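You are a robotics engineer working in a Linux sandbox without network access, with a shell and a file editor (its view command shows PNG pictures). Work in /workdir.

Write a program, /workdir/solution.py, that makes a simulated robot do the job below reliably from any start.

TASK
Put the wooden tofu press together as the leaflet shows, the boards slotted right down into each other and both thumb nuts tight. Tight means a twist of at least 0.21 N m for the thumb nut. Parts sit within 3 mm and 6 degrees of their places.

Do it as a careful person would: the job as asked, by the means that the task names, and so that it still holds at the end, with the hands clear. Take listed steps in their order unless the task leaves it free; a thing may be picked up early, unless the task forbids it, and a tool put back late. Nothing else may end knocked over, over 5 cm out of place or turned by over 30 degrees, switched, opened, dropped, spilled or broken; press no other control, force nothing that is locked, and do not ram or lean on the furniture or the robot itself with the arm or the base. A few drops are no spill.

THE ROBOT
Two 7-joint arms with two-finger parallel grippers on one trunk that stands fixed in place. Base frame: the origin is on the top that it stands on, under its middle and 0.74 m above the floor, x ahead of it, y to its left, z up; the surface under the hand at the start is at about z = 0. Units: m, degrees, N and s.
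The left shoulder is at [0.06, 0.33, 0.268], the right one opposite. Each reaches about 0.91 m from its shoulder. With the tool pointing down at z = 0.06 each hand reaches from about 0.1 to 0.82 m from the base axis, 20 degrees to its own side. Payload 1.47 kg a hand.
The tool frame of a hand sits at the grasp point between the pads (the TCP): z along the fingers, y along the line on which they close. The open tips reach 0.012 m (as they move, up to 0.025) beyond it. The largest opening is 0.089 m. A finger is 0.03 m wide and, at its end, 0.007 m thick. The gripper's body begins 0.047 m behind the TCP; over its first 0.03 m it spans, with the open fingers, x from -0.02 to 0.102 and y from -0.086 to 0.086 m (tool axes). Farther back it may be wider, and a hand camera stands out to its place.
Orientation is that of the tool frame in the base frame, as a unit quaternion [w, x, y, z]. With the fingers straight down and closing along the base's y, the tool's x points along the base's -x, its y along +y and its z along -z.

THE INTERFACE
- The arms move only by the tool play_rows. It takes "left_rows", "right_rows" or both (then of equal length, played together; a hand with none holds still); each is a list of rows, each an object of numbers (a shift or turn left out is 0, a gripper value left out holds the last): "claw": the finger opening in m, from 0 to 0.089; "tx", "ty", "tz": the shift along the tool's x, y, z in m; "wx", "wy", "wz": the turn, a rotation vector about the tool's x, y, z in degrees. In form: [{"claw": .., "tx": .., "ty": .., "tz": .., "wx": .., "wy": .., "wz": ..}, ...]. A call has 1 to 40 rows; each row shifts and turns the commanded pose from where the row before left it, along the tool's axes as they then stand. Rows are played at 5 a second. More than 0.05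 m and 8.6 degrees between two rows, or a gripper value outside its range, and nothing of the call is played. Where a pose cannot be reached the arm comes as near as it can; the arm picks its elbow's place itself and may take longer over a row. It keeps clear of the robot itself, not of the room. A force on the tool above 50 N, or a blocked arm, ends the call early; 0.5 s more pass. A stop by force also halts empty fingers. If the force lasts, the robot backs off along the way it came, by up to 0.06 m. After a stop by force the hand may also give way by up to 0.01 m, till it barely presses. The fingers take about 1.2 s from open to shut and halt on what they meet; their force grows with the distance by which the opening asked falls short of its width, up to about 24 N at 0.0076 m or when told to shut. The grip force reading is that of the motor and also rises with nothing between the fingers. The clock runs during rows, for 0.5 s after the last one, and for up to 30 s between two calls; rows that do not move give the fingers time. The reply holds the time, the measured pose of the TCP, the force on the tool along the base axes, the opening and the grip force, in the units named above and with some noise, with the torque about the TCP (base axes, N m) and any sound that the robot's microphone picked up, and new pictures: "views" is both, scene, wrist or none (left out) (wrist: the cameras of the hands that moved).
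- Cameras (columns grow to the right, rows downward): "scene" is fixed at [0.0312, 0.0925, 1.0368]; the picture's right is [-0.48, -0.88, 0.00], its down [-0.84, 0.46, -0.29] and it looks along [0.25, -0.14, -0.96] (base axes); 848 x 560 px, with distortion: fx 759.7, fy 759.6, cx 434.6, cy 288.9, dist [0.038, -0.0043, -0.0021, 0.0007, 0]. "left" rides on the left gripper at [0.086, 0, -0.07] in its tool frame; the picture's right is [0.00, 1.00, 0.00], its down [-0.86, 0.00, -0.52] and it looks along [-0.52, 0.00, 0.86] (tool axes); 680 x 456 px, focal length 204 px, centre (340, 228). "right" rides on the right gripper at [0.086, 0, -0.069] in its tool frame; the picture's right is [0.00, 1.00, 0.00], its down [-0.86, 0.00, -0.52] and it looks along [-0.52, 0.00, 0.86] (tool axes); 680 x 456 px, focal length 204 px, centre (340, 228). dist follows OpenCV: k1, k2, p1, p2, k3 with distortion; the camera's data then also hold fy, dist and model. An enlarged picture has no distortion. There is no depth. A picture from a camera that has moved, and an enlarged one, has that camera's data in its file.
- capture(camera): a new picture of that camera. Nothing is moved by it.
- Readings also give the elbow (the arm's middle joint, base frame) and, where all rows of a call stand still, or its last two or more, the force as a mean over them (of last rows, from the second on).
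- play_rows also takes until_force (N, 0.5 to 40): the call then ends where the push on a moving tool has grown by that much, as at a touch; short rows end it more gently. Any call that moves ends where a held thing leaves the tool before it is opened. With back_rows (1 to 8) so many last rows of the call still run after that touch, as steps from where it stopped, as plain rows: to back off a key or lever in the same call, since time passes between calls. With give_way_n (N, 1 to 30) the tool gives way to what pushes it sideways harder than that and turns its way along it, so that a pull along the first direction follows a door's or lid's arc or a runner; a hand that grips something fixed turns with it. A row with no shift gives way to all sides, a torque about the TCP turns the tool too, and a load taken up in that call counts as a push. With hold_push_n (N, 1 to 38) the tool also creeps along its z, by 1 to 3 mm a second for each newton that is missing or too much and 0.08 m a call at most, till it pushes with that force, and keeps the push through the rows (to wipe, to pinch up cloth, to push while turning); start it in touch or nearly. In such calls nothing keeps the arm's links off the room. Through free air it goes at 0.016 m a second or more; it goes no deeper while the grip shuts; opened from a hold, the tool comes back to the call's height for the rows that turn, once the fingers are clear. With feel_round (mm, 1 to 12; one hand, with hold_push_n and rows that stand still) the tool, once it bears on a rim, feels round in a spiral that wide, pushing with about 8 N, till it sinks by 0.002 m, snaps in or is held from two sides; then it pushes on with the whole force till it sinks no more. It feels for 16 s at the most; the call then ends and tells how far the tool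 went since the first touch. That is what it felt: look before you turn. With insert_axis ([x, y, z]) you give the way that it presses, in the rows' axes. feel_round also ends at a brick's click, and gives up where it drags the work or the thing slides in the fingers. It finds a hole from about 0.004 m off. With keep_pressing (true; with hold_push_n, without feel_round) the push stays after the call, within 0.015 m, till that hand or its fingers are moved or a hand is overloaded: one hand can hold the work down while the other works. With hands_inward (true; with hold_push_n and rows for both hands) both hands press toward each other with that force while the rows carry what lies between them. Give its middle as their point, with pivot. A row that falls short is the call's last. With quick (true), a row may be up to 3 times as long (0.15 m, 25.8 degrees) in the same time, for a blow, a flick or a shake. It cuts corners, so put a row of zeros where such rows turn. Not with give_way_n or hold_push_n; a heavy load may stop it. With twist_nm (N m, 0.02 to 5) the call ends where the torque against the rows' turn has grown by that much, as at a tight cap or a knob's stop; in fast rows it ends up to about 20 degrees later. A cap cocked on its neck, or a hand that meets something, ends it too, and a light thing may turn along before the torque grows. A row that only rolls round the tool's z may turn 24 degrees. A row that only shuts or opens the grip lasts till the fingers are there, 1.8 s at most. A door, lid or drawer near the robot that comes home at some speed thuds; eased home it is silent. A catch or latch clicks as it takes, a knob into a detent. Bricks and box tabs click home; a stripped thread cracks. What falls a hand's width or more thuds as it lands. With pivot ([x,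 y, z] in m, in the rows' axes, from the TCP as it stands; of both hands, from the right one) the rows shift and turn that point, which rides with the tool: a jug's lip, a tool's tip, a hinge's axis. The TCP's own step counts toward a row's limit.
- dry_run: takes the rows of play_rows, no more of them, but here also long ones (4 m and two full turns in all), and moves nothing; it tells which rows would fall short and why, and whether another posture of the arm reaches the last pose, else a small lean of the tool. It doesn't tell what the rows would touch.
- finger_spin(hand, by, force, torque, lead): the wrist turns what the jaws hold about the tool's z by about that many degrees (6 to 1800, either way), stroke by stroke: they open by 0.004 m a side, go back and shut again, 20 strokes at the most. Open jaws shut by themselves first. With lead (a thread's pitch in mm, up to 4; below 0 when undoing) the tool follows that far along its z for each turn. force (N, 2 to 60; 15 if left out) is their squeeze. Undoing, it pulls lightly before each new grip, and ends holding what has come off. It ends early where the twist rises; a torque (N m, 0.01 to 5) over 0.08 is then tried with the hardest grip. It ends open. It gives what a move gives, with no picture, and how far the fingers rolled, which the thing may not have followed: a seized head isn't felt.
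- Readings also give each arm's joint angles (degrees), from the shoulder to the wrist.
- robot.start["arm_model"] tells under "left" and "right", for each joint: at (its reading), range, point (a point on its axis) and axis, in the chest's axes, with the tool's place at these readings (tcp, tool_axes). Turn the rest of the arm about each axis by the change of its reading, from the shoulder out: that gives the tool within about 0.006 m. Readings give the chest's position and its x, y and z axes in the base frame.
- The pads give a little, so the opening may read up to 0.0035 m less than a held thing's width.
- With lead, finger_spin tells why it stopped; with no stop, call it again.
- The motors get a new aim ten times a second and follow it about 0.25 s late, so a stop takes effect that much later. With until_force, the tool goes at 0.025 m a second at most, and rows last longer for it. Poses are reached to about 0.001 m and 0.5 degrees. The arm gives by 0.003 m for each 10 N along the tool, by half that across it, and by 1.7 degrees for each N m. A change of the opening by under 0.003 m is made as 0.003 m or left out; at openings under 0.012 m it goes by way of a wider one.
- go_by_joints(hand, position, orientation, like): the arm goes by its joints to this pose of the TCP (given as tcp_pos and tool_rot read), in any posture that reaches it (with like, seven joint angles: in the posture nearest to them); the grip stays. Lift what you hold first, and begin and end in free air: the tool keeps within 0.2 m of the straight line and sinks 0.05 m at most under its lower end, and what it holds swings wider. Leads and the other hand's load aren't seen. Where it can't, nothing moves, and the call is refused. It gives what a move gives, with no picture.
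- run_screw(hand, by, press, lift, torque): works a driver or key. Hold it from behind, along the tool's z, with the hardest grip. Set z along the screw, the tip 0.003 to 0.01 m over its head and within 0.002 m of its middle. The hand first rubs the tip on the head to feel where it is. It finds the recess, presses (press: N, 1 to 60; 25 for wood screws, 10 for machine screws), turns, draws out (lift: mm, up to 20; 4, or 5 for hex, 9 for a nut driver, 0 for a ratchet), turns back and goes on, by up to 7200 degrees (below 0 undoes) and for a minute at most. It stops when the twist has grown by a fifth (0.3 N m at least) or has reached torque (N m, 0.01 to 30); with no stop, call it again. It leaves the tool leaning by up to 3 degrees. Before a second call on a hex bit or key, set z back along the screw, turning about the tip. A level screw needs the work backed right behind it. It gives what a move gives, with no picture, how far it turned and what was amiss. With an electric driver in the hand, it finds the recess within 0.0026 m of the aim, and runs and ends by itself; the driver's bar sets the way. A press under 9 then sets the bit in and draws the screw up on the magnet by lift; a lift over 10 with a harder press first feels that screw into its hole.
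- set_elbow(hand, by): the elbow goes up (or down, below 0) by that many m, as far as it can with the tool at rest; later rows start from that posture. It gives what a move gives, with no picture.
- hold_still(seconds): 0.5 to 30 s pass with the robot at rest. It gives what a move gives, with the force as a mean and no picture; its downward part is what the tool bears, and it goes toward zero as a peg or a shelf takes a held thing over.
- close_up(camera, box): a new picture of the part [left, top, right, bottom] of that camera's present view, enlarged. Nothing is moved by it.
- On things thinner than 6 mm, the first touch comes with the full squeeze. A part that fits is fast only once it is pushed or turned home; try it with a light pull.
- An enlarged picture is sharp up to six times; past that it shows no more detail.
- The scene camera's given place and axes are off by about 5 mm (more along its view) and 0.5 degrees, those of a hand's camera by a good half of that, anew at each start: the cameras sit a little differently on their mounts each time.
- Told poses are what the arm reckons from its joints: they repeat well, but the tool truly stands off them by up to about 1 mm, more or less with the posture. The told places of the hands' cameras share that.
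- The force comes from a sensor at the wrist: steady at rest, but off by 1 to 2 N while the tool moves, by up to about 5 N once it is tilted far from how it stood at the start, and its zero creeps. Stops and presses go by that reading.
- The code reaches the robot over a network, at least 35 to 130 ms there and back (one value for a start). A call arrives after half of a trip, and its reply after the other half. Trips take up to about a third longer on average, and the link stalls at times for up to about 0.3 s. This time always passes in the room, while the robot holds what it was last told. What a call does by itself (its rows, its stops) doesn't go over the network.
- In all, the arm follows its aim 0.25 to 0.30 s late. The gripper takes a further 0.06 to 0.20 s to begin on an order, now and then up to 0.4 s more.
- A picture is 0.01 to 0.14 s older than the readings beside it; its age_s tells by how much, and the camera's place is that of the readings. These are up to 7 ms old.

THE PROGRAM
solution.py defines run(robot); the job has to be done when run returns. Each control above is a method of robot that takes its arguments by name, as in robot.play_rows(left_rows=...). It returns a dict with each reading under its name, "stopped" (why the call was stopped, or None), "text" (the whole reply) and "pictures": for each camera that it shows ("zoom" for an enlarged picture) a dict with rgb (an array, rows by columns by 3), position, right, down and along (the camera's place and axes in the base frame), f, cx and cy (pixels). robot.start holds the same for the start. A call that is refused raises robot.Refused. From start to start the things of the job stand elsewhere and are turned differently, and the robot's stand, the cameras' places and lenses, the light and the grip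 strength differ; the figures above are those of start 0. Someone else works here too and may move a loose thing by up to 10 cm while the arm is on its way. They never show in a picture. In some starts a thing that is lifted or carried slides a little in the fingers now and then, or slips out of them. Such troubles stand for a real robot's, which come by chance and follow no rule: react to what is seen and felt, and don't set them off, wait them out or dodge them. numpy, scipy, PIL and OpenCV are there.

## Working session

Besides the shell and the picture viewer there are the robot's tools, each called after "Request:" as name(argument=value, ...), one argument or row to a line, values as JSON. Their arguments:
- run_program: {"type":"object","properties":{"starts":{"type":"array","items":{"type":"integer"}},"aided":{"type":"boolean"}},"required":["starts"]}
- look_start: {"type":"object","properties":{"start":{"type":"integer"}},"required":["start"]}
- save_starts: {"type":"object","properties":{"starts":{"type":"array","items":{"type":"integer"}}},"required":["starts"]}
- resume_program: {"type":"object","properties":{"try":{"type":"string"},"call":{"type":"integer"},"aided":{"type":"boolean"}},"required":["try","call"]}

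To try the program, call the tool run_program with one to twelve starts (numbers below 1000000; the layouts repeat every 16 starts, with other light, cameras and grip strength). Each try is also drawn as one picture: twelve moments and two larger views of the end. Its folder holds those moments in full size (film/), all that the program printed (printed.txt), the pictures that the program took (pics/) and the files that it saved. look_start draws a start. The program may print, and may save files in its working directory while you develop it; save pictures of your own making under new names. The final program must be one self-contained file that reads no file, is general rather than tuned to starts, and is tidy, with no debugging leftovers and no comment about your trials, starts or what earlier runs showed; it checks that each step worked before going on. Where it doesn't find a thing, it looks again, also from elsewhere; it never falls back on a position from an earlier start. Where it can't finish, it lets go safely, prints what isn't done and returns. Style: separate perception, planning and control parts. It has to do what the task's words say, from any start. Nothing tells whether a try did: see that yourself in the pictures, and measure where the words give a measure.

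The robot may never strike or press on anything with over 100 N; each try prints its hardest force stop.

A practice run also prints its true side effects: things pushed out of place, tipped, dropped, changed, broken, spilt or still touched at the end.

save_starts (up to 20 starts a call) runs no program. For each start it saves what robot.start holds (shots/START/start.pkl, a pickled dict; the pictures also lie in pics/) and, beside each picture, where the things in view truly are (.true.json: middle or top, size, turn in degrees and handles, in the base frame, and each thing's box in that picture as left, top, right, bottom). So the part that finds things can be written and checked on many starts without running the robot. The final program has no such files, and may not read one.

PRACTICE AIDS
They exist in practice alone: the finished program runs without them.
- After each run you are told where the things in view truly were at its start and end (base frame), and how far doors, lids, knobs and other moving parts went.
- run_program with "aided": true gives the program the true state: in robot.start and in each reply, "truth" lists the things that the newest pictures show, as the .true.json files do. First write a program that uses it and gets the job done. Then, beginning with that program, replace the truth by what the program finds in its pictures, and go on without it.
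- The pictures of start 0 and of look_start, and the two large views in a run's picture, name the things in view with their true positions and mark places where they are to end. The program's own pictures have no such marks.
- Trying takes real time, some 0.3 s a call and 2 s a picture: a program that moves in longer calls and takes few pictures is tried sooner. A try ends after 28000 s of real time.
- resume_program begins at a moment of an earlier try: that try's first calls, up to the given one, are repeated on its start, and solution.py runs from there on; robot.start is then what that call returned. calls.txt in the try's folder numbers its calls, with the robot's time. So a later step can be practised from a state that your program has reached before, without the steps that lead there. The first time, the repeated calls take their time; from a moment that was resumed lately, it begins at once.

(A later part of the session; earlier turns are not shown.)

```bash
cd /workdir && cat src/40_arm* src/42_room* src/44_plan*
```

```text
# =============================================================================
# Planning
# =============================================================================


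class Arm:
    """The kinematics of one arm. Postures come in batches, one to a row."""

    TURN_WEIGHT = 0.3    # metres that count as much as a radian
    ELBOW_SEEDS = [(0, -0.3), *itertools.product((-1.7, -1.2, -0.7, -0.3, 0.3, 0.7, 1.2, 1.7), (-0.7, 0.4))]

    def __init__(self, model, chest):
        self.low, self.high = np.radians(model["range"]).T
        self.points = apply(chest, model["point"])
        self.axes = unit(model["axis"]) @ chest[:3, :3].T
        self.tool = chest @ pose(model["tcp"], squared_up(np.transpose(model["tool_axes"])))
        self.tool, self.points, self.axes, _ = (part[0] for part in self.forward(-np.radians([model["at"]])))
        self.shoulder = self.points[0]
        self.side = np.sign(self.shoulder[1])
        self.ball_centres = self.shoulder + LINK_BALLS[:, :3] * (1, -self.side, 1)

    def forward(self, postures):
        """The tool's poses, the joints' points and axes, and how each link has moved from the zero posture."""
        count = len(postures)
        turns = Rotation.from_rotvec((postures[..., None] * self.axes).reshape(-1, 3))
        turns = turns.as_matrix().reshape(count, 7, 3, 3)
        links = np.tile(np.eye(4), (count, 8, 1, 1))
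        points, axes = np.empty((2, count, 7, 3))
        for joint, (point, axis) in enumerate(zip(self.points, self.axes)):
            before, after = links[:, joint], links[:, joint + 1]
            points[:, joint] = before[:, :3, :3] @ point + before[:, :3, 3]
            axes[:, joint] = before[:, :3, :3] @ axis
            after[:, :3, :3] = before[:, :3, :3] @ turns[:, joint]
            after[:, :3, 3] = points[:, joint] - after[:, :3, :3] @ point
        return links[:, 7] @ self.tool, points, axes, links

    def toward(self, postures, goal, damping):
        """The smallest joint moves that take the tool to the goal, and how far off it is now."""
        tools, points, axes, _ = self.forward(postures)
        slopes = np.concatenate([np.cross(axes, tools[:, None, :3, 3] - points), axes * self.TURN_WEIGHT], 2)
        turns = Rotation.from_matrix(goal[:3, :3] @ tools[:, :3, :3].mT).as_rotvec()
        errors = np.c_[goal[:3, 3] - tools[:, :3, 3], self.TURN_WEIGHT * turns]
        moves = (slopes @ np.linalg.solve(slopes.mT @ slopes + damping * np.eye(6), errors[..., None]))[..., 0]
        return moves / np.maximum(1, np.abs(moves).max(1, keepdims=True) / 0.4), np.linalg.norm(errors, axis=1)

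    def solve(self, goal):
        """A variety of postures that put the tool at the goal."""
        way = goal[:3, 3] - 0.2 * goal[:3, 2] - self.shoulder
        bearing = np.arctan2(way[1], way[0]) * self.axes[0, 2]
        postures = np.array([(wrapped(bearing + swing), pitch, -swing, 2.0, 0.0, 1.2, roll)
                             for swing, pitch in self.ELBOW_SEEDS for roll in (-2.2, 0, 2.2)])
        for _ in range(30):
            moves, errors = self.toward(postures, goal, 3e-4)
            postures = np.clip(postures + moves, self.low + 0.1, self.high - 0.1)
        postures = postures[errors < MM]
        return postures[np.unique(np.rint(postures / 0.25), axis=0, return_index=True)[1]]

    def follow(self, postures, goals):
        """The postures that the arm takes as its tool is led through the goals, and which keep up."""
        track, keeps_up = [], np.ones(len(postures), bool)
        for goal in goals:
            for _ in range(4):
                moves, errors = self.toward(postures, goal, 1e-5)
                postures = postures + moves
            keeps_up &= errors < MM
            track.append(postures)
        return np.stack(track, 1), keeps_up

    def slack(self, postures):
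        """How far the joint nearest to its end is from it."""
        return np.minimum(postures - self.low, self.high - postures).min(-1)

    def balls(self, postures):
        """The link balls (x, y, z, radius) in each posture, and the tool's poses."""
        tools, _, _, links = self.forward(postures)
        frames = links[:, BALL_LINKS]
        centres = (frames[..., :3, :3] @ self.ball_centres[..., None])[..., 0] + frames[..., :3, 3]
        return np.concatenate([centres, np.broadcast_to(LINK_BALLS[:, 3:], (*centres.shape[:2], 1))], 2), tools

    def all_balls(self, posture):
        """Balls round the whole arm and its hand."""
        balls, tools = self.balls(posture[None])
        return np.r_[balls[0], np.c_[apply(tools[0], HAND_BALLS[:, :3]), HAND_BALLS[:, 3]]]

    def apart(self, first, second):
        """How far any part of the arm is from itself in two postures."""
        return np.linalg.norm(self.all_balls(first) - self.all_balls(second), axis=1).max()
FAR = 0.05    # gaps are not told apart beyond this


class Room:
    """Convex solids in the base frame, to be kept clear of."""

    def __init__(self, things):
        self.solids = []
        for shape, place in things:
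            for planes, corners in zip(shape.planes, shape.corners):
                normals, corners = planes[:, :3] @ place[:3, :3].T, apply(place, corners)
                self.solids.append((normals, planes[:, 3] + normals @ place[:3, 3], corners.min(0), corners.max(0)))

    def gaps(self, points, radii=0.0, far=FAR):
        """The gap between each ball and the nearest solid."""
        centres = points.reshape(-1, 3)
        reach = far + np.max(radii)
        gaps = np.full(len(centres), reach)
        least, most = centres.min(0) - reach, centres.max(0) + reach
        for normals, offsets, low, high in self.solids:
            if (low < most).all() and (high > least).all():
                near = ((centres > low - reach) & (centres < high + reach)).all(1)
                gaps[near] = np.minimum(gaps[near], (centres[near] @ normals.T - offsets).max(1))
        return np.minimum(gaps.reshape(points.shape[:-1]) - radii, far)


def ball_gaps(first, second):
    """For each of a batch of sets of balls, the least gap to the balls of a second set."""
    a, b = first[..., :3], second[..., :3]
    squares = (a ** 2).sum(-1)[..., None] + (b ** 2).sum(-1)[..., None, :] - 2 * a @ b.mT
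    return (np.sqrt(np.maximum(squares, 0)) - first[..., 3:] - second[..., None, :, 3]).min((-1, -2))


def hand_points(opening, spacing):
    return gripper_shape(round(opening, 3), True).skin(spacing)


def placed_all(frames, points):
    """The points as they lie in each of the frames."""
    frames = np.asarray(frames)
    return points @ frames[:, :3, :3].mT + frames[:, None, :3, 3]


def shortfall(have, wanted):
    """A cost that rises from zero to one as a margin shrinks to nothing."""
    return np.clip(1 - have / wanted, 0, None) ** 2
FINGER_SLACK = 14 * MM     # how much wider than the part the fingers come and go
CARRY_LEVEL = 0.18         # the height of a part's foot between its places
PICK_LIFT = 15 * MM        # a part first goes straight up by this much
PICK_HOVER = 60 * MM       # and from there back along the tool, to where the hand has its first close look
PLACE_HOVER = 22 * MM      # how far above its first touch a part is lined up
STROKE = 90 * DEG          # how far the wrist turns a nut at one go
PARKED = np.radians([80, -5, -80, 45, 0, 130, 0])    # upright, with the shoulder's bulge turned to the back
LOOKOUTS = PARKED + np.radians([[0, 0, 0, 0, 0, 0, 0], [0, 0, 22, 0, 0, 0, 0], [0, 0, 0, 25, 0, -15, 0]])


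@dataclass
class Way:
    """Tool poses: those that lead in from free air, and those at the goal, where room is tight."""
    aloft: list
    tight: list


@dataclass
class Reach:
    """The posture from which an arm goes in to a part's pose."""
    cost: float
    posture: np.ndarray
    part: np.ndarray


@dataclass
class Transfer:
    """How one arm takes a thing; held is the thing's pose in the tool's frame."""
    cost: float
    arm: Arm
    thing: Thing
    held: np.ndarray
    pick: Reach


def grasps(kind):
    """Ways to hold a part, as (cost, the part's pose in the tool's frame), the plainest first."""
    leans = np.arange(-kind.lean, kind.lean + 1e-6, 10 * DEG if kind.round else 5 * DEG)
    shifts = np.arange(kind.span[0], kind.span[1] + 1e-6, 5 * MM)
    options = []
    for lean, shift in itertools.product(leans, np.union1d(-shifts, shifts)):
        tool = DOWN @ pose(turn=(0, lean, 0))
        downhill = -np.sign(tool[2, 0])
        pinch = apply(tool, (downhill * min(abs(lean) / (30 * DEG), 1) * 8 * MM, 0, tip_reach(kind.width)))
        lowest = apply(tool, (downhill * FINGER_HALF_WIDTH, 0, tip_reach(kind.width)))
        tool[:3, 3] = shift - pinch[0], 0, kind.tip_level - lowest[2]
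        options.append((abs(lean) / (50 * DEG) + (abs(shift) - kind.span[0]) / 0.06, inverse(tool)))
    return sorted(options, key=lambda option: option[0])


def aloft(tool, held):
    return raised(tool, max(CARRY_LEVEL - (tool @ held)[2, 3], 0.02))


def pick_way(source, held):
    grip = source @ inverse(held)
    lifted = raised(grip, PICK_LIFT)
    hover = lifted @ pose((0, 0, -PICK_HOVER))
    return Way([aloft(hover, held), hover, lifted], [grip])


def place_way(target, held, step):
    seated = target @ inverse(held)
    hover = raised(seated, step.gates[0] + PLACE_HOVER)
    rolls = np.linspace(0, 1.25 * STROKE, 6) if step.screwed else [0.0]
    return Way([aloft(hover, held), hover], [target @ flat(0, 0, -roll) @ inverse(held) for roll in rolls])


def filled_in(poses, step):
    """The poses with more between them."""
    filled = [poses[0]]
    for start, end in zip(poses, poses[1:]):
        filled += [between(start, end, share) for share in np.linspace(0, 1, int(distance(start, end) / step) + 2)[1:]]
    return filled


def cheapest(options):
    return min(filter(None, options), key=lambda option: option.cost, default=None)


class Planner:
    """Finds grasps, postures and routes that keep clear of the world and of the robot itself."""

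    def __init__(self, arms, world):
        self.arms, self.world = arms, world

    @staticmethod
    def strain(arm, postures):
        """The cost of postures that are twisted, near a joint's end, or straight at the wrist."""
        twist = np.clip(np.abs(postures[..., [2, 4, 6]]) - (0.3, 0.5, 1.6), 0, None) @ (0.3, 0.15, 0.08)
        return twist + shortfall(arm.slack(postures), 20 * DEG) + shortfall(np.abs(postures[..., 5]), 20 * DEG)

    def gaps(self, arm, postures, other_posture, room, points):
        """For each posture, the least gap of the links to anything and of the hand to the arms."""
        balls, tools = arm.balls(postures)
        moving = balls[:, BALL_LINKS >= 2]
        hand = placed_all(tools, points)
        hand = np.concatenate([hand, np.zeros_like(hand[..., :1])], 2)
        other = next(other for other in self.arms if other is not arm).all_balls(other_posture)
        return np.min([room.gaps(moving[..., :3], moving[..., 3]).min(1), (moving[..., 2] - moving[..., 3]).min(1),
                       ball_gaps(moving, other), ball_gaps(balls[:, BALL_LINKS >= 5], balls[:, BALL_LINKS <= 2]),
                       ball_gaps(hand, other), ball_gaps(hand, balls[:, BALL_LINKS <= 3])], 0)

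    def posture_for(self, arm, way, room, opening):
        """The cost and the best posture from which the arm can lead its tool along the way."""
        poses = (way.aloft + way.tight)[::-1]
        postures = arm.solve(poses[0])
        if not len(postures):
            return np.inf, None
        track, keeps_up = arm.follow(postures, filled_in(poses, 0.05))
        gaps = self.gaps(arm, track.reshape(-1, 7), PARKED, room, hand_points(opening, 0.025))
        gaps = gaps.reshape(track.shape[:2]).min(1)
        costs = self.strain(arm, track).max(1) + 1.5 * shortfall(gaps, 0.04)
        costs[~keeps_up | (gaps < 6 * MM) | (arm.slack(track).min(1) < 4 * DEG)] = np.inf
        return costs.min(), track[costs.argmin(), -1]

    @staticmethod
    def crowding(way, kind, held, room, margin=1.5 * MM):
        """The cost of a way for the hand and its part; infinite where either comes within the margin of something."""
        opening = kind.width + FINGER_SLACK
        points = hand_points(opening, 5 * MM)
        points = points[points[:, 2] > -0.135]
        near_tips = points[:, 2] > tip_reach(opening) - 0.025
        gaps = room.gaps(placed_all(way.tight, points), far=0.012)
        if gaps.min() < margin:
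            return np.inf
        hand = room.gaps(placed_all(filled_in(way.aloft, 0.03), hand_points(opening, 8 * MM)), far=0.012).min()
        part = room.gaps(placed_all([tool @ held for tool in filled_in(way.aloft, 0.015)], kind.shape.skin(8 * MM)))
        least = min((gaps + 7 * MM * near_tips).min(), hand)
        return np.inf if min(hand, part.min()) < margin else 3 * shortfall(least, 0.011)

    def ways_in(self, kind, place, held, room, make_way, margin=1.5 * MM):
        """For each way round of the part, (crowding, the part's pose, way), the freest first."""
        ways = [(part, make_way(part, held)) for part in ways_round(place, kind.turns)]
        options = [(self.crowding(way, kind, held, room, margin), part, way) for part, way in ways]
        return sorted(options, key=lambda option: option[0])

    def reach(self, arm, kind, options, room):
        """The cheapest of the ways in for one arm, if it has one."""
        best = None
        for crowding, part, way in options:
            if crowding + 0.05 >= (best.cost if best else np.inf):
                break
            cost, posture = self.posture_for(arm, way, room, kind.width + FINGER_SLACK)
            cost += crowding + max(0.0, -arm.side * part[1, 3])
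            if cost < (best.cost if best else np.inf):
                best = Reach(cost, posture, part)
        return best

    def placing(self, arm, held, step, target):
        """How the arm sets down the part that it holds, if it can."""
        if step.screwed and held[2, 2] > -np.cos(8 * DEG):
            return None
        room = Room(self.world.solids())
        options = self.ways_in(step.kind, target, held, room, functools.partial(place_way, step=step), 0.0)
        return self.reach(arm, step.kind, options, room)

    def transfer(self, thing, step, target, source=None):
        """The best way to take the thing, from where it is or from another source, to the target."""
        kind, room, best = thing.kind, Room(self.world.solids(thing)), None
        for cost, held in grasps(step.hold or kind):
            bound = best.cost - 0.1 if best else np.inf
            if cost > bound - 0.15:
                break
            places = self.ways_in(kind, target, held, room, functools.partial(place_way, step=step))
            if cost + places[0][0] >= bound:
                continue
            picks = self.ways_in(kind, thing.pose if source is None else source, held, room, pick_way)
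            for arm in self.arms if cost + places[0][0] + picks[0][0] < bound else []:
                pick = self.reach(arm, kind, picks, room)
                place = pick and self.reach(arm, kind, places, room)
                if place:
                    best = cheapest([best, Transfer(cost + pick.cost + place.cost, arm, thing, held, pick)])
        return best

    def stopovers(self, kind, step, target):
        """Free places on the table from which a part of that kind can be taken to the target, the best first."""
        spots = np.mgrid[0.15:0.46:0.025, -0.55:0.5:0.025, 0.005:0.006].reshape(3, -1).T
        needed = kind.footprint[0] / 2 + 0.02
        room = Room(self.world.solids()).gaps(spots, far=needed + 0.04) - needed
        bearings = spots[:, :2] - np.where(spots[:, 1:2] > 0, *(arm.shoulder[:2] for arm in self.arms))
        stretch = np.linalg.norm(bearings, axis=1)
        costs = np.abs(stretch - 0.33) + 0.3 * np.linalg.norm(spots - target[:3, 3], axis=1) - 3 * room
        costs[(room < 0) | (stretch < 0.2)] = np.inf
        for _ in range(6):
            if np.isinf(costs.min()):
                return
            spot, bearing = spots[costs.argmin()], np.arctan2(*bearings[costs.argmin()][::-1])
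            costs[np.linalg.norm(spots - spot, axis=1) < 0.07] = np.inf
            for yaw in [bearing] if kind.round else bearing + np.array([0, 90, 45, -45]) * DEG:
                place = flat(*spot[:2], yaw)
                if self.transfer(Thing(kind, place), step, target):
                    yield place

    def route(self, arm, start, goal, other_posture, points):
        """Postures to pass through on a free way between two postures, if there is one.

        The points cover the hand and its load, in the tool's frame.
        """
        room = Room(self.world.solids())

        def gaps(postures):
            hand = placed_all(arm.forward(postures)[0], points)
            return np.min([self.gaps(arm, postures, other_posture, room, points), room.gaps(hand).min(1),
                           hand[..., 2].min(1) - 0.13], 0)

        @functools.cache
        def free(i, j):
            span = np.abs(nodes[j] - nodes[i]).max()
            shares = np.linspace(0, 1, int(span / (4 * DEG)) + 2)
            wanted = np.full(len(shares), 0.02)
            for node, way in ((i, shares * span), (j, (1 - shares) * span)):
                if node < 2:
                    wanted = np.minimum(wanted, ends[node] - 3 * MM + 0.015 * way)
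            return (gaps(nodes[i] + np.outer(shares, nodes[j] - nodes[i])) > wanted).all()

        ends, detours = gaps(np.array([start, goal])), self.detours(arm, start, goal)
        nodes = np.r_[[start, goal], detours[gaps(detours) > 0.025]]
        lengths = np.linalg.norm((nodes[:, None] - nodes) * (1, 1, 1, 1, 0.5, 0.5, 0.2), axis=2) + 0.2
        for _ in range(500):
            previous, route = dijkstra(lengths, indices=1, return_predecessors=True)[1], [0]
            if previous[0] < 0:
                break
            while route[-1] != 1:
                route.append(previous[route[-1]])
            blocked = next((leg for leg in zip(route, route[1:]) if not free(*sorted(leg))), None)
            if not blocked:
                return list(nodes[route[1:]])
            lengths[blocked], lengths[blocked[::-1]] = 0, 0
        return None

    @staticmethod
    def detours(arm, start, goal):
        """Postures that may help to get round something: higher up, further out, parked, and some near those."""
        detours = [PARKED, start, goal]
        for posture in (start, goal, (start + goal) / 2):
            tool = arm.forward(posture[None])[0][0]
            inward = unit((0.3, 0.1 * arm.side, tool[2, 3]) - tool[:3, 3])
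            for shift in (0.08 * Z_AXIS, 0.18 * Z_AXIS, 0.08 * (inward + Z_AXIS), 0.16 * inward + 0.08 * Z_AXIS):
                track, keeps_up = arm.follow(posture[None], filled_in([tool, shifted(tool, shift)], 0.06))
                detours += [track[0, -1]] if keeps_up[0] else []
        detours = np.array([np.r_[detour[:6], end[6]] for detour in detours for end in (start, goal)])
        strays = np.repeat(detours, 2, 0) + np.random.default_rng(0).normal(0, 15 * DEG, (2 * len(detours), 7))
        detours = np.r_[detours, strays]
        return detours[arm.slack(detours) > 4 * DEG]
```

```bash
cd /workdir && cat src/50_hand* src/52_crew* src/60_job*
```

```text
# =============================================================================
# Control
# =============================================================================


class Setback(Exception):
    """Something did not work out; the text says what."""


@dataclass
class Load:
    """A part between the fingers, with poses in the tool's frame."""
    kind: Kind
    pose: np.ndarray        # as last seen
    taken: np.ndarray       # as it was taken, or after it last slid


class Hand:
    """One arm with its gripper and its camera."""

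    SWING = 60 * DEG       # the most that a joint turns in one move by joints
    SHARPEST = 6.0         # the most useful enlargement

    def __init__(self, robot, name):
        self.robot, self.name = robot, name
        chest = pose(robot.start["chest position"], squared_up(np.transpose(robot.start["chest axes"])))
        self.arm = Arm(robot.start["arm_model"][name], chest)
        self.read(robot.start)
        picture = robot.start["pictures"][name]
        self.mount = self.told_mount = inverse(self.tool) @ told_frame(picture)
        self.wide = View(picture, self.camera)
        self.load = None

    def read(self, reply):
        w, *xyz = reply[f"{self.name}_tool_rot"]
        self.tool = pose(reply[f"{self.name}_tcp_pos"], Rotation.from_quat([*xyz, w]).as_matrix())
        self.posture = np.radians(reply[f"{self.name}_joint angles"])
        self.opening = reply[f"{self.name}_gripper_width"]
        self.force = np.array(reply[f"{self.name}_force"])
        self.twist = -self.tool[:3, 2] @ reply[f"{self.name}_wrist_torque"]
        self.stopped = reply.get("stopped")
        return reply

    @property
    def camera(self):
        return self.tool @ self.mount

    @property
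    def blocker(self):
        return gripper_shape(round(self.opening, 3)), self.tool

    @property
    def part(self):
        """The pose of the part that the hand holds."""
        return self.tool @ self.load.pose

    @property
    def blockers(self):
        return [self.blocker] + ([(self.load.kind.shape, self.part)] if self.load else [])

    @property
    def outline(self):
        """Points all over the hand and its load, in the tool's frame."""
        points = hand_points(self.opening, 0.018)
        return np.r_[points, apply(self.load.pose, self.load.kind.shape.skin(0.012))] if self.load else points

    def check_load(self):
        if self.load and abs(self.opening - self.load.kind.width) > 4 * MM:
            name, self.load = self.load.kind.name, None
            raise Setback(f"the {name} is not between the fingers")

    def play(self, rows, **options):
        return self.read(self.robot.play_rows(**{f"{self.name}_rows": rows}, **options))

    @staticmethod
    def rows_between(start, end, step):
        way = offset(start, end)
        count = int(max(np.linalg.norm(way[:3]) / step, np.linalg.norm(way[3:]) / (4 * DEG))) + 1
        shares = [np.r_[way[:3] @ pose(turn=way[3:] * k / count)[:3, :3], way[3:] / DEG] / count for k in range(count)]
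        return [dict(zip(("tx", "ty", "tz", "wx", "wy", "wz"), share.tolist())) for share in shares]

    def play_all(self, rows, **options):
        """Play the rows and a still one; tells whether nothing stopped them."""
        rows = rows + [{}]
        for first in range(0, len(rows), 40):
            self.play(rows[first:first + 40], **options)
            if self.stopped:
                return False
        return True

    def move(self, *goals, step=0.02, **options):
        """Go straight from goal to goal, by that step a row."""
        legs = zip((self.tool, *goals), goals)
        return self.play_all([row for leg in legs for row in self.rows_between(*leg, step)], **options)

    def go(self, *goals, step=0.02, **options):
        """Like move, where nothing should be in the way."""
        arrived = self.move(*goals, step=step, **options)
        self.check_load()
        if not arrived:
            raise Setback(f"the {self.name} hand was stopped on its way")

    def rise(self):
        """Go straight up till the hand and its load are above everything."""
        lack = CARRY_LEVEL - apply(self.tool, self.outline)[:, 2].min()
        if lack > 5 * MM:
            self.move(raised(self.tool, lack), step=0.01)

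    def ease_to(self, goal, **options):
        """Come down on the goal from just above, so that the arm's play lies along the vertical."""
        above = raised(goal, 4 * MM)
        rows = self.rows_between(self.tool, above, 0.012) + [{}] + self.rows_between(above, goal, 2.1 * MM)
        return self.play_all(rows, **options)

    def set_opening(self, opening):
        self.play([{"claw": float(opening)}])

    def swing(self, postures):
        """Go by the joints through the postures; tells whether the arm kept to them."""
        for goal in postures:
            pieces = int(np.abs(goal - self.posture).max() / self.SWING) + 1
            for posture in np.linspace(self.posture, goal, pieces + 1)[1:]:
                tool = self.arm.forward(posture[None])[0][0]
                *xyz, w = Rotation.from_matrix(tool[:3, :3]).as_quat().tolist()
                try:
                    self.read(self.robot.go_by_joints(hand=self.name, position=tool[:3, 3].tolist(),
                                                      orientation=[w, *xyz], like=np.degrees(posture).tolist()))
                except self.robot.Refused:
                    return False
                if self.stopped or self.arm.apart(posture, self.posture) > 0.035:
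                    return False
        return True

    def roll(self, angle, first=(), **options):
        """Turn briskly about the tool's axis, after the rows given first; tells whether nothing stopped that."""
        count = int(abs(angle) / (24 * DEG)) + 1
        return self.play_all([*first] + [{"wz": angle / DEG / count}] * count, **options)

    def feel_round(self, push):
        """Push straight down and feel for the way in."""
        self.play([{}] * 10, hold_push_n=push, feel_round=2, insert_axis=(-self.tool[2, :3]).tolist())

    def mean_twist(self, count):
        """The torque with which the tool turns something about its axis, as a mean of readings at rest."""
        twists = []
        for _ in range(count):
            self.play([{}])
            twists.append(self.twist)
        return np.mean(twists)

    def viewed(self, picture):
        """The picture as a view; its axes also tell the tool's turn more finely than the readings do."""
        self.tool = pose(self.tool[:3, 3], (told_frame(picture) @ inverse(self.told_mount))[:3, :3])
        return View(picture, self.camera)

    def glance(self):
        """The camera's whole view."""
        return self.viewed(self.robot.capture(camera=self.name)["pictures"][self.name])

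    def look_at(self, points, margin=8 * MM):
        """An enlarged view of the points and of that much round them."""
        local = apply(inverse(self.camera), points)
        depth = np.maximum(local[:, 2:], 0.03)
        size = self.wide.size
        low, high = (np.clip(bound(self.wide.centre + self.wide.focal * (local[:, :2] + sign * margin) / depth, 0),
                             0, size) for bound, sign in ((np.min, -1), (np.max, 1)))
        half = size / 2 * max(((high - low) / size).max(), 1 / self.SHARPEST)
        return self.close_up(np.clip((low + high) / 2, half, size - half), half)

    def close_up(self, middle, half):
        box = np.r_[middle - half, middle + half].round(1).tolist()
        return self.viewed(self.robot.close_up(camera=self.name, box=box)["pictures"]["zoom"])

    def scan(self):
        """The whole view, and four enlarged views that together show the work area."""
        wide = self.glance()
        half = wide.size / 8
        middle = np.clip(wide.project(np.array([0.295, -0.05, 0])), 2 * half, wide.size - 2 * half).round()
        return [wide] + [self.close_up(middle + half * way, half) for way in itertools.product((-1, 1), repeat=2)]

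    def calibrate(self):
        """Find how the camera really sits, from how it sees the open fingers."""
        shape = open_fingers_shape()
        view = self.look_at(apply(self.tool, shape.samples[:, :3]), 12 * MM)
        fit = fit_edges([view], shape, self.tool, [3 * MM, 3 * MM, 5 * MM] + 3 * [0.6 * DEG], view.frame)
        self.mount = inverse(fit.pose) @ view.frame
        return fit
class Crew:
    """The two hands, what they know of the work place, and how they get about in it."""

    LOOKOUT_LEVEL = 0.42

    def __init__(self, robot):
        self.hands = [Hand(robot, name) for name in ("left", "right")]
        self.world = World.unseen([hand.tool[1, 3] for hand in self.hands])
        self.planner = Planner([hand.arm for hand in self.hands], self.world)

    @property
    def carrier(self):
        return next((hand for hand in self.hands if hand.load), None)

    def other(self, hand):
        return self.hands[1 - self.hands.index(hand)]

    def wake(self):
        """Get to know the cameras, and lift the hands clear of the table, which has not been seen yet."""
        for hand in self.hands:
            hand.calibrate()
            hand.move(raised(hand.tool, max(0.0, self.LOOKOUT_LEVEL - hand.tool[2, 3])), step=0.04)

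    def travel(self, hand, posture):
        for _ in range(4):
            route = self.planner.route(hand.arm, hand.posture, posture, self.other(hand).posture, hand.outline)
            arrived = route is not None and hand.swing(route)
            hand.check_load()
            if arrived:
                return
        raise Setback(f"the {hand.name} arm finds no free way")

    def park(self, hand, posture=PARKED):
        if hand.arm.apart(hand.posture, posture) > 0.035:
            hand.rise()
            self.travel(hand, posture)

    def park_both(self, posture=PARKED):
        """Park the hands as far as they get, the one that is further out first."""
        for hand in 2 * sorted(self.hands, key=lambda hand: -hand.arm.side * hand.tool[1, 3]):
            try:
                self.park(hand, posture)
            except Setback as setback:
                print(f"While parking: {setback}.")

    def take_stock(self, wanted, lookout):
        """Look the whole table over for the base and the wanted kinds."""
        self.park_both(lookout)
        scans = [hand.scan() for hand in self.hands]
        balls = np.vstack([hand.arm.balls(hand.posture[None])[0][0, BALL_LINKS <= 4] for hand in self.hands])
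        for hand, views in zip(self.hands, scans):
            for view in views:
                view.cover(hand.blockers + [(MAST, np.eye(4))], balls)
        survey = Survey([views[0] for views in scans], [view for views in scans for view in views[1:]])
        if not survey.update(self.world, wanted):
            raise Setback("the base is not in sight")
# =============================================================================
# The job
# =============================================================================


class Job:
    """Goes through the leaflet's steps; after a setback it looks the table over again."""

    SETBACKS = 6    # for one step

    def __init__(self, robot):
        self.crew = Crew(robot)
        self.world, self.planner = self.crew.world, self.crew.planner

    @property
    def steps_left(self):
        return STEPS[len(self.world.built):]

    def choose(self, step, target):
        """The best transfer of a part to the target or, failing that, to a place from which it gets there."""
        things = [thing for thing in self.world.loose if thing.kind is step.kind]
        if not things:
            raise Setback(f"no {step.kind.name} is in sight")
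        goals = itertools.chain([(step, target)], ((Step(step.kind, None), spot)
                                                   for spot in self.planner.stopovers(step.kind, step, target)))
        for goal in goals:
            transfer = cheapest(self.planner.transfer(thing, *goal) for thing in things)
            if transfer:
                return transfer
        raise Setback(f"the {step.kind.name} is out of reach")

    def put_aside(self, hand, step, target):
        """Set the hand's part down where it can be taken up again in a better way."""
        for spot in self.planner.stopovers(step.kind, step, target):
            reach = self.planner.placing(hand.arm, hand.load.pose, Step(step.kind, None), spot)
            if reach:
                return set_down(self.crew, hand, reach)
        raise Setback(f"there is no place to set the {step.kind.name} down")

    def carry_out(self, step):
        for _ in range(3):
            if not self.crew.carrier:
                Taker(self.crew, self.choose(step, self.world.base.pose @ step.seat)).take()
            hand, target = self.crew.carrier, self.world.base.pose @ step.seat
            self.crew.park(self.crew.other(hand))
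            reach = self.planner.placing(hand.arm, hand.load.pose, step, target)
            if reach:
                return Fitter(self.crew, hand, step, reach).build_in()
            self.put_aside(hand, step, target)
        raise Setback(f"no grasp gets the {step.kind.name} to its place")

    def take_stock(self, lookout):
        wanted = [step.kind for step in self.steps_left[1 if self.crew.carrier else 0:]]
        self.crew.take_stock(wanted, LOOKOUTS[lookout % len(LOOKOUTS)])

    def build(self):
        """Tells whether all steps got done."""
        setbacks, in_doubt = Counter(), True
        while self.steps_left and setbacks[self.steps_left[0]] < self.SETBACKS:
            step = self.steps_left[0]
            try:
                if in_doubt:
                    self.take_stock(max(setbacks[step] - 1, 0))
                in_doubt = False
                self.carry_out(step)
            except Setback as setback:
                print(f"Setback: {setback}.")
                setbacks[step] += 1
                in_doubt = True
        return not self.steps_left

    def run(self):
        self.crew.wake()
        done = self.build()
        self.crew.park_both()
        print("The press is together." if done else
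              "Not built in: " + ", ".join(step.kind.name for step in self.steps_left) + ".")


def run(robot):
    Job(robot).run()
```

```bash
cd /workdir && cat src/54_handle* dev/dbg.py dev/build.py dev/ed.py mont.py
```

```text
GUARD = 6.0    # newtons at which a move that should be free stops


class Taker:
    """Picks a part up."""

    def __init__(self, crew, transfer):
        self.crew, self.world, self.transfer = crew, crew.world, transfer
        self.hand = next(hand for hand in crew.hands if hand.arm is transfer.arm)
        self.thing, self.kind = transfer.thing, transfer.thing.kind

    def way_in(self, doubt):
        """Look at the part, and give the way to it as it lies now."""
        fit = sight_loose(self.hand, self.world, self.thing, self.thing.pose, doubt)
        if fit.support < 0.5 or fit.weakest < 0.35:
            raise Setback(f"the {self.kind.name} is not where it was")
        self.thing.pose = fit.pose
        way = pick_way(fit.pose, self.transfer.held)
        room = Room(self.world.solids(self.thing))
        if np.isinf(Planner.crowding(way, self.kind, self.transfer.held, room, 0.0)):
            raise Setback(f"there is no room to grip the {self.kind.name}")
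        return way

    def grip(self):
        """Shut the fingers, which centre the part and square it between them."""
        hand, planned = self.hand, self.transfer.held
        hand.set_opening(self.kind.width - 1.5 * MM if self.kind.soft else 0.0)
        hand.play([{}])
        seen = inverse(hand.tool) @ self.thing.pose
        held = pose(seen[:3, 3] * (1, 0, 1), turn_of(seen @ inverse(planned)) * Y_AXIS) @ pose(turn=planned[:3, :3])
        hand.load = Load(self.kind, held, held)
        hand.check_load()
        self.world.loose.remove(self.thing)

    def take(self):
        hand, transfer = self.hand, self.transfer
        self.crew.park(self.crew.other(hand))
        hand.set_opening(self.kind.width + FINGER_SLACK)
        self.crew.travel(hand, transfer.pick.posture)
        self.thing.pose = transfer.pick.part
        hand.go(pick_way(self.thing.pose, transfer.held).aloft[1], until_force=GUARD)
        way = self.way_in(5 * MM)
        hand.go(*way.aloft[1:], step=0.005, until_force=GUARD)
        hand.go(way.tight[0], step=0.004, until_force=GUARD)
        way = self.way_in(2 * MM)
        if distance(hand.tool, way.tight[0]) > 1.2 * MM:
            hand.ease_to(way.tight[0], until_force=GUARD)
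        self.grip()
        top, hover, lifted = pick_way(hand.part, hand.load.pose).aloft
        hand.go(lifted, step=0.005)
        hand.go(hover, top)
        watch_load(hand, self.world, [hand.look_at(apply(hand.part, self.kind.corners))])


def watch_load(hand, world, views):
    """See how the hand holds its part now; it is taken to have slid only if that fits clearly better."""
    load = hand.load
    steady, slid = sight_held(hand, world, views, load.taken, 0.5 * MM), sight_held(hand, world, views, load.pose, 6 * MM)
    if slid.support > steady.support + 0.1:
        steady, load.taken = slid, inverse(hand.tool) @ slid.pose
    if steady.support < 0.35 and load.kind.soft:
        hand.load = None
        raise Setback(f"the {load.kind.name} is not between the fingers")
    load.pose = inverse(hand.tool) @ steady.pose


def set_down(crew, hand, reach):
    """Stand the hand's part on the table."""
    kind = hand.load.kind
    crew.travel(hand, reach.posture)
    watch_load(hand, crew.world, [hand.look_at(apply(hand.part, kind.corners))])
    way = place_way(reach.part, hand.load.pose, Step(kind, None))
    hand.go(*way.aloft, until_force=GUARD)
    hand.move(raised(way.tight[0], -3 * MM), step=0.002, until_force=3)
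    hand.check_load()
    thing, held = Thing(kind, flat(*hand.part[:2, 3], yaw_of(hand.part))), hand.load.pose
    hand.set_opening(kind.width + FINGER_SLACK)
    hand.load = None
    crew.world.loose.append(thing)
    hand.go(*pick_way(hand.tool @ held, held).aloft[::-1], step=0.01)


class Fitter:
    """Builds the hand's part into the press."""

    ABOVE = 4 * MM         # how far above a gate a part is lined up
    IN_LINE = 0.5 * MM
    HOME = 2.5 * MM
    FIRM = 8.0             # N; a part that bears this push can feel for its way in
    ASIDES = np.array([(0, 0), (0, 0), (1, 0), (-1, 0), (0, 1), (0, -1)]) * 0.7 * MM

    def __init__(self, crew, hand, step, reach):
        self.crew, self.world, self.hand, self.step, self.kind = crew, crew.world, hand, step, step.kind
        self.posture = reach.posture
        self.seat = inverse(self.world.base.pose) @ reach.part

    @property
    def target(self):
        return self.world.base.pose @ self.seat

    @property
    def height(self):
        """How far the held part is above its seat."""
        return self.hand.part[2, 3] - self.target[2, 3]

    def watch_base(self, views, doubt):
        fit = sight_base(self.hand, self.world, views, doubt)
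        if fit.support < 0.5 or fit.weakest < 0.35:
            raise Setback("the base is not where it was")
        self.world.base.pose = flat(*fit.pose[:2, 3], yaw_of(fit.pose), fit.pose[2, 3])

    def look(self, points):
        """A view of the whole base and a closer one of the points."""
        return [self.hand.look_at(apply(self.world.base.pose, BASE.corners)), self.hand.look_at(points)]

    def measure(self):
        """See how the held part stands to the base."""
        hand, corners = self.hand, self.kind.corners
        mouth = apply(raised(self.target, min(self.step.gates[0], self.height)), corners * (1, 1, 0))
        views = self.look(np.r_[apply(hand.part, corners), mouth])
        watch_load(hand, self.world, views)
        self.watch_base(views, 2 * MM)
        if self.kind.round:
            self.seat = flat(*self.seat[:2, 3], yaw_of(inverse(self.world.base.pose) @ hand.part), self.seat[2, 3])

    def line_up(self, height, aside):
        """Bring the part to that height above its seat, as nearly as the arm's play allows."""
        hand, goal = self.hand, self.target @ pose((*aside, height))
        for _ in range(6):
            miss = apply(hand.part, self.kind.corners) - apply(goal, self.kind.corners)
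            if np.hypot(*miss[:, :2].T).max() < self.IN_LINE and np.abs(miss[:, 2]).max() < 1.5 * MM:
                break
            hand.ease_to(goal @ inverse(hand.load.pose), until_force=GUARD)
            hand.check_load()

    def lower(self, height):
        """Go straight down to that height above the seat, or till the part meets something, and look."""
        hand = self.hand
        hand.move(raised(hand.tool, height - self.height), step=1.5 * MM, until_force=self.step.push)
        hand.check_load()
        self.measure()

    def approach(self):
        hand = self.hand
        self.crew.travel(hand, self.posture)
        views = [hand.look_at(apply(self.world.base.pose, BASE.corners), 15 * MM)]
        self.watch_base(views, 6 * MM)
        way = place_way(self.target, hand.load.pose, self.step)
        if np.isinf(Planner.crowding(way, self.kind, hand.load.pose, Room(self.world.solids()), -0.5 * MM)):
            raise Setback(f"there is no room to set the {self.kind.name} in")
        hand.go(*way.aloft, until_force=GUARD)
        self.measure()

    def insert(self, aside):
        """Lead the part through its gates; tells whether it got down to its seat or, a nut, onto its thread."""
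        gates = self.step.gates
        self.line_up(gates[0] + self.ABOVE, aside)
        self.measure()
        for gate, then in zip(gates, [gate + self.ABOVE for gate in gates[1:]] + [-3 * MM]):
            enough = gate - MM if self.step.screwed else max(then, 0) + self.HOME
            self.line_up(gate + self.ABOVE, aside)
            self.lower(then)
            if self.height > enough and self.step.push >= self.FIRM:
                self.hand.feel_round(self.step.push)
                self.lower(then)
            if self.height > enough:
                return False
        return True

    def let_go(self):
        hand = self.hand
        hand.set_opening(self.kind.width + FINGER_SLACK)
        hand.load = None

    def check(self):
        """Look from above at how the part sits."""
        hand = self.hand
        hand.go(raised(hand.tool, self.step.gates[0] + PLACE_HOVER), step=0.005, until_force=GUARD)
        views = self.look(apply(self.target, self.kind.corners))
        self.world.built.append(Thing(self.kind, self.seat))
        self.watch_base(views, 2 * MM)
        self.world.built.pop()
        fit = sight_seated(hand, self.world, views, self.kind, self.target)
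        self.world.built.append(Thing(self.kind, self.seat))
        hand.rise()

    def build_in(self):
        self.approach()
        for aside in self.ASIDES:
            if self.insert(aside):
                break
            self.hand.go(raised(self.hand.tool, self.step.gates[0] + self.ABOVE - self.height), step=0.003)
        else:
            raise Setback(f"the {self.kind.name} does not go in")
        if self.step.screwed:
            Screwer(self.hand, self.target).screw_home()
        self.let_go()
        self.check()


class Screwer:
    """Runs the hand's nut, which rests on its thread, down to its seat and tightens it."""

    PUSH = 5.0         # N; keeps the base from turning along, and takes little from the grip
    TIGHT = 0.21       # N m
    AMPLE = 0.32
    OPEN = 40 * MM

    def __init__(self, hand, seat):
        self.hand = hand
        self.start = flat(*seat[:2, 3], yaw_of(hand.tool) - np.pi, (seat @ inverse(hand.load.pose))[2, 3]) @ DOWN

    def turn_back(self):
        hand = self.hand
        hand.roll(offset(hand.tool, self.start)[5], [{"claw": self.OPEN}])
        if distance(hand.tool, self.start) > MM:
            hand.ease_to(self.start)

    def brisk_stroke(self):
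        """Tells whether the nut turned freely."""
        free = self.hand.roll(STROKE, [{"claw": 0.0}], twist_nm=0.12)
        self.turn_back()
        return free

    def slow_stroke(self):
        """Turn till the torque is ample or the pads ride up over the nut's lobes; gives the torque that it bore."""
        hand, step, window = self.hand, 2.5 * DEG, 4
        at_rest, twists = hand.mean_twist(5), []
        hand.set_opening(0.0)
        narrowest = hand.opening
        hand.play([{}] * 4, hold_push_n=self.PUSH)
        while len(twists) * step < STROKE:
            hand.play([{"wz": step / DEG}, {}], hold_push_n=self.PUSH)
            twists.append(hand.twist - at_rest)
            narrowest = min(narrowest, hand.opening)
            borne = np.convolve(twists, np.ones(window) / window)
            slipping = narrowest < NUT.width + 0.3 * MM and hand.opening > narrowest + 0.7 * MM
            if slipping or borne.max() > self.AMPLE or (borne > 0.15).sum() * step > 50 * DEG:
                break
        self.turn_back()
        return borne.max()

    def screw_home(self):
        hand = self.hand
        hand.play_all([{"wz": STROKE / DEG / 12, "tz": 0.1 * MM}] * 12, twist_nm=0.15)
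        hand.load = None
        self.turn_back()
        resisted = 0
        for _ in range(45):
            if resisted or not self.brisk_stroke():
                borne = self.slow_stroke()
                resisted += borne > 0.15
                if borne > self.TIGHT + 0.03 or (resisted > 2 and borne > self.TIGHT):
                    return
                if resisted > 4:
                    break
        raise Setback("the thumb nut does not get tight")
# ---- development logging (not part of the final program)
import pickle,time,os,re
np.set_printoptions(precision=2,suppress=True,linewidth=220)
_LOG=open('log.txt','w',buffering=1); _S=dict(n=0,calls=0,t=0.0); _print=print
def _l(*a): _print('%4d %6.1f'%(_S['calls'],_S['t']),*a,file=_LOG)
def print(*a): _print(*a); _l('>>>',*a)
def mmdeg(v): return np.r_[v[:3]/MM,v[3:]/DEG]
def _draw(view,shape,place,bl):
    im=np.clip(view.rgb[...,::-1],0,255).astype(np.uint8).copy()
    pts,pix,nrm=seen_edges(view,shape,place,bl)
    if len(pts):
        way,c=nearest_edges(view,pix,nrm,1.5)
        for p,w,k in zip(pix,way,c):
            cv2.circle(im,tuple(np.round(p*16).astype(int)),16,(0,255,0) if abs(w)<1.3 and k>EDGE_CONTRAST else (0,0,255),-1,cv2.LINE_AA,4)
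    return im
_fe=fit_edges
def fit_edges(views,shape,guess,sigma,pivot=None,blockers=(),search=True):
    f=_fe(views,shape,guess,sigma,pivot,blockers,search); _S['last']=(views,shape,guess,blockers); return f
def _wrap_sight(name):
    fn=globals()[name]
    def w(hand,world,*a):
        f=fn(hand,world,*a); views,shape,guess,bl=_S['last']; _S['n']+=1
        tag=name[6:]; d=offset(guess,f.pose)
        if tag=='held': d=offset(pose(guess[:3,3],hand.tool[:3,:3]),f.pose@pose(turn=guess[:3,:3].T@hand.tool[:3,:3])); tag+='%.1f'%(a[-1]/MM)
        _l('  see#%d'%_S['n'],tag,'s%.2f w%.2f n%d'%(f.support,f.weakest,f.count),mmdeg(d))
        os.makedirs('d',exist_ok=True)
        cv2.imwrite('d/%03d_%s.jpg'%(_S['n'],tag),np.hstack([cv2.resize(_draw(v,shape,f.pose,bl),(680,456)) for v in views]),[1,80])
        return f
    globals()[name]=w
for _n in [n for n in list(globals()) if n.startswith('sight_')]: _wrap_sight(_n)
def _wrap(cls,name,before=None,after=None):
    fn=getattr(cls,name)
    def w(self,*a,**k):
        if before: before(self,*a,**k)
        r=fn(self,*a,**k)
        if after: after(self,r,*a,**k)
        return r
    setattr(cls,name,w)
def _after_read(h,r,reply):
    _S['t']=reply.get('time_s',_S['t'])
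    if h.stopped: _l('  stop',h.name,re.sub(r'stopped in | \(\w+ hand\)|the force on the tool changed by as much as was asked|; the commanded.*','',h.stopped)[:90],'F',h.force,'op %.1f'%(h.opening/MM),'z %.1f'%(h.tool[2,3]/MM))
    if reply.get('heard'): _l('  HEARD',reply['heard'])
    _S['grip']=reply.get(h.name+'_gripper_force')
_wrap(Hand,'read',after=_after_read)
_wrap(Hand,'calibrate',after=lambda h,f:_l('cal',h.name,'%.2f'%f.support,mmdeg(offset(h.told_mount,h.mount))))
_wrap(Hand,'swing',after=lambda h,r,p:r or _l('  swing failed',h.name,np.degrees(h.posture).round(),np.degrees(p).round()))
def _after_play(h,r,rows,**k):
    if 'hold_push_n' in k and 'wz' in rows[0]: _S.setdefault('tw',[]).append((h.twist,h.opening,h.force[2]))
_wrap(Hand,'play',after=_after_play)
_wrap(Hand,'mean_twist',after=lambda h,r,c:_S.__setitem__('rest',r))
_wrap(Screwer,'brisk_stroke',after=lambda s,r:_S.__setitem__('spins',_S.get('spins',0)+1))
def _after_slow(s,r):
    t=np.array(_S.pop('tw')); _l('  SLOW after',_S.get('spins'),'borne %.3f'%r,'rest %.3f'%_S['rest'],'tw',' '.join('%d'%round(100*(x-_S['rest'])) for x in t[:,0]),'| op',' '.join('%d'%round(x*1e4-300) for x in t[:,1]),'| Fz %.1f'%t[:,2].mean())
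_wrap(Screwer,'slow_stroke',after=_after_slow)
_wrap(Taker,'take',before=lambda t:(_S.__setitem__('spins',0),_l('== TAKE',t.kind.name,t.hand.name,'cost %.1f'%t.transfer.cost,t.thing.pose[:3,3]/MM,'grasp',mmdeg(offset(DOWN,inverse(t.transfer.held)))[[0,4]])))
_wrap(Taker,'grip',after=lambda t,r:_l('  gripped %.1f'%(t.hand.opening/MM),_S['grip'],mmdeg(offset(inverse(t.transfer.held),inverse(t.hand.load.pose)))))
_wrap(Fitter,'approach',before=lambda f:_l('-- FIT',f.kind.name))
_wrap(Fitter,'line_up',after=lambda f,r,h,a:_l('  lined %.0f'%(h/MM),mmdeg(offset(raised(f.target,h),f.hand.part))))
_wrap(Fitter,'lower',after=lambda f,r,h:_l('  lowered %.0f:'%(h/MM),mmdeg(offset(f.target,f.hand.part)),'F',f.hand.force,'op %.1f'%(f.hand.opening/MM)))
def _after_survey(s,r,world,wanted):
    _S['n']+=1; os.makedirs('d',exist_ok=True)
    _l('SURVEY#%d'%_S['n'],r,[(t.kind.name[:7],*(t.pose[:2,3]/MM).round().tolist(),round(yaw_of(t.pose)/DEG)) for t in ([world.base] if world.base else [])+world.loose+world.standing])
    ims=[np.clip(v.rgb[...,::-1],0,255).astype(np.uint8) for v in s.sharp]
    cv2.imwrite('d/%03d_survey.jpg'%_S['n'],np.vstack([np.hstack([np.vstack(ims[i:i+2]),np.vstack(ims[i+2:i+4])]) for i in (0,4)]))
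_wrap(Survey,'update',after=_after_survey)
class _Robot:
    def __init__(s,r): s.r=r; s.start=r.start; s.Refused=r.Refused
    def __getattr__(s,n):
        f=getattr(s.r,n)
        def w(**k):
            _S['calls']+=1
            try: return f(**k)
            except s.r.Refused as e: _l('  REFUSED',n,str(e)[:200]); raise
        return w
_run=run
def run(robot):
    t=time.time(); _run(_Robot(robot)); _l('real %.0f s'%(time.time()-t))
import glob,sys
# usage: build.py [dev files appended...]
src='\n\n\n'.join(open(f).read().strip('\n') for f in sorted(glob.glob('/workdir/src/*.py')))+'\n'
for f in sys.argv[1:]: src+='\n\n'+open(f).read()
open('/workdir/solution.py','w').write(src); compile(src,'solution.py','exec'); print(len(src.splitlines()),'lines')
def sub(p,a,b,n=1):
    p='/workdir/src/'+p; s=open(p).read(); assert s.count(a)>=1,(p,a); open(p,'w').write(s.replace(a,b) if n==0 else s.replace(a,b,n))
def cut(p,a,b,new):
    p='/workdir/src/'+p; s=open(p).read(); i=s.index(a); j=s.index(b,i) if b else len(s); open(p,'w').write(s[:i]+new+s[j:])
import sys, cv2, numpy as np
def mont(files, out, cols=2, w=None):
    ims=[cv2.imread(f) if isinstance(f,str) else f for f in files]
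    if w: ims=[cv2.resize(i,(w,int(i.shape[0]*w/i.shape[1])),interpolation=cv2.INTER_AREA) for i in ims]
    H=max(i.shape[0] for i in ims); W=max(i.shape[1] for i in ims)
    rows=(len(ims)+cols-1)//cols
    o=np.zeros((H*rows,W*cols,3),np.uint8)
    for k,i in enumerate(ims):
        o[k//cols*H:k//cols*H+i.shape[0],k%cols*W:k%cols*W+i.shape[1]]=i
    cv2.imwrite(out,o)
if __name__=='__main__':
    mont(sys.argv[4:],sys.argv[1],int(sys.argv[2]),int(sys.argv[3]) or None)
```

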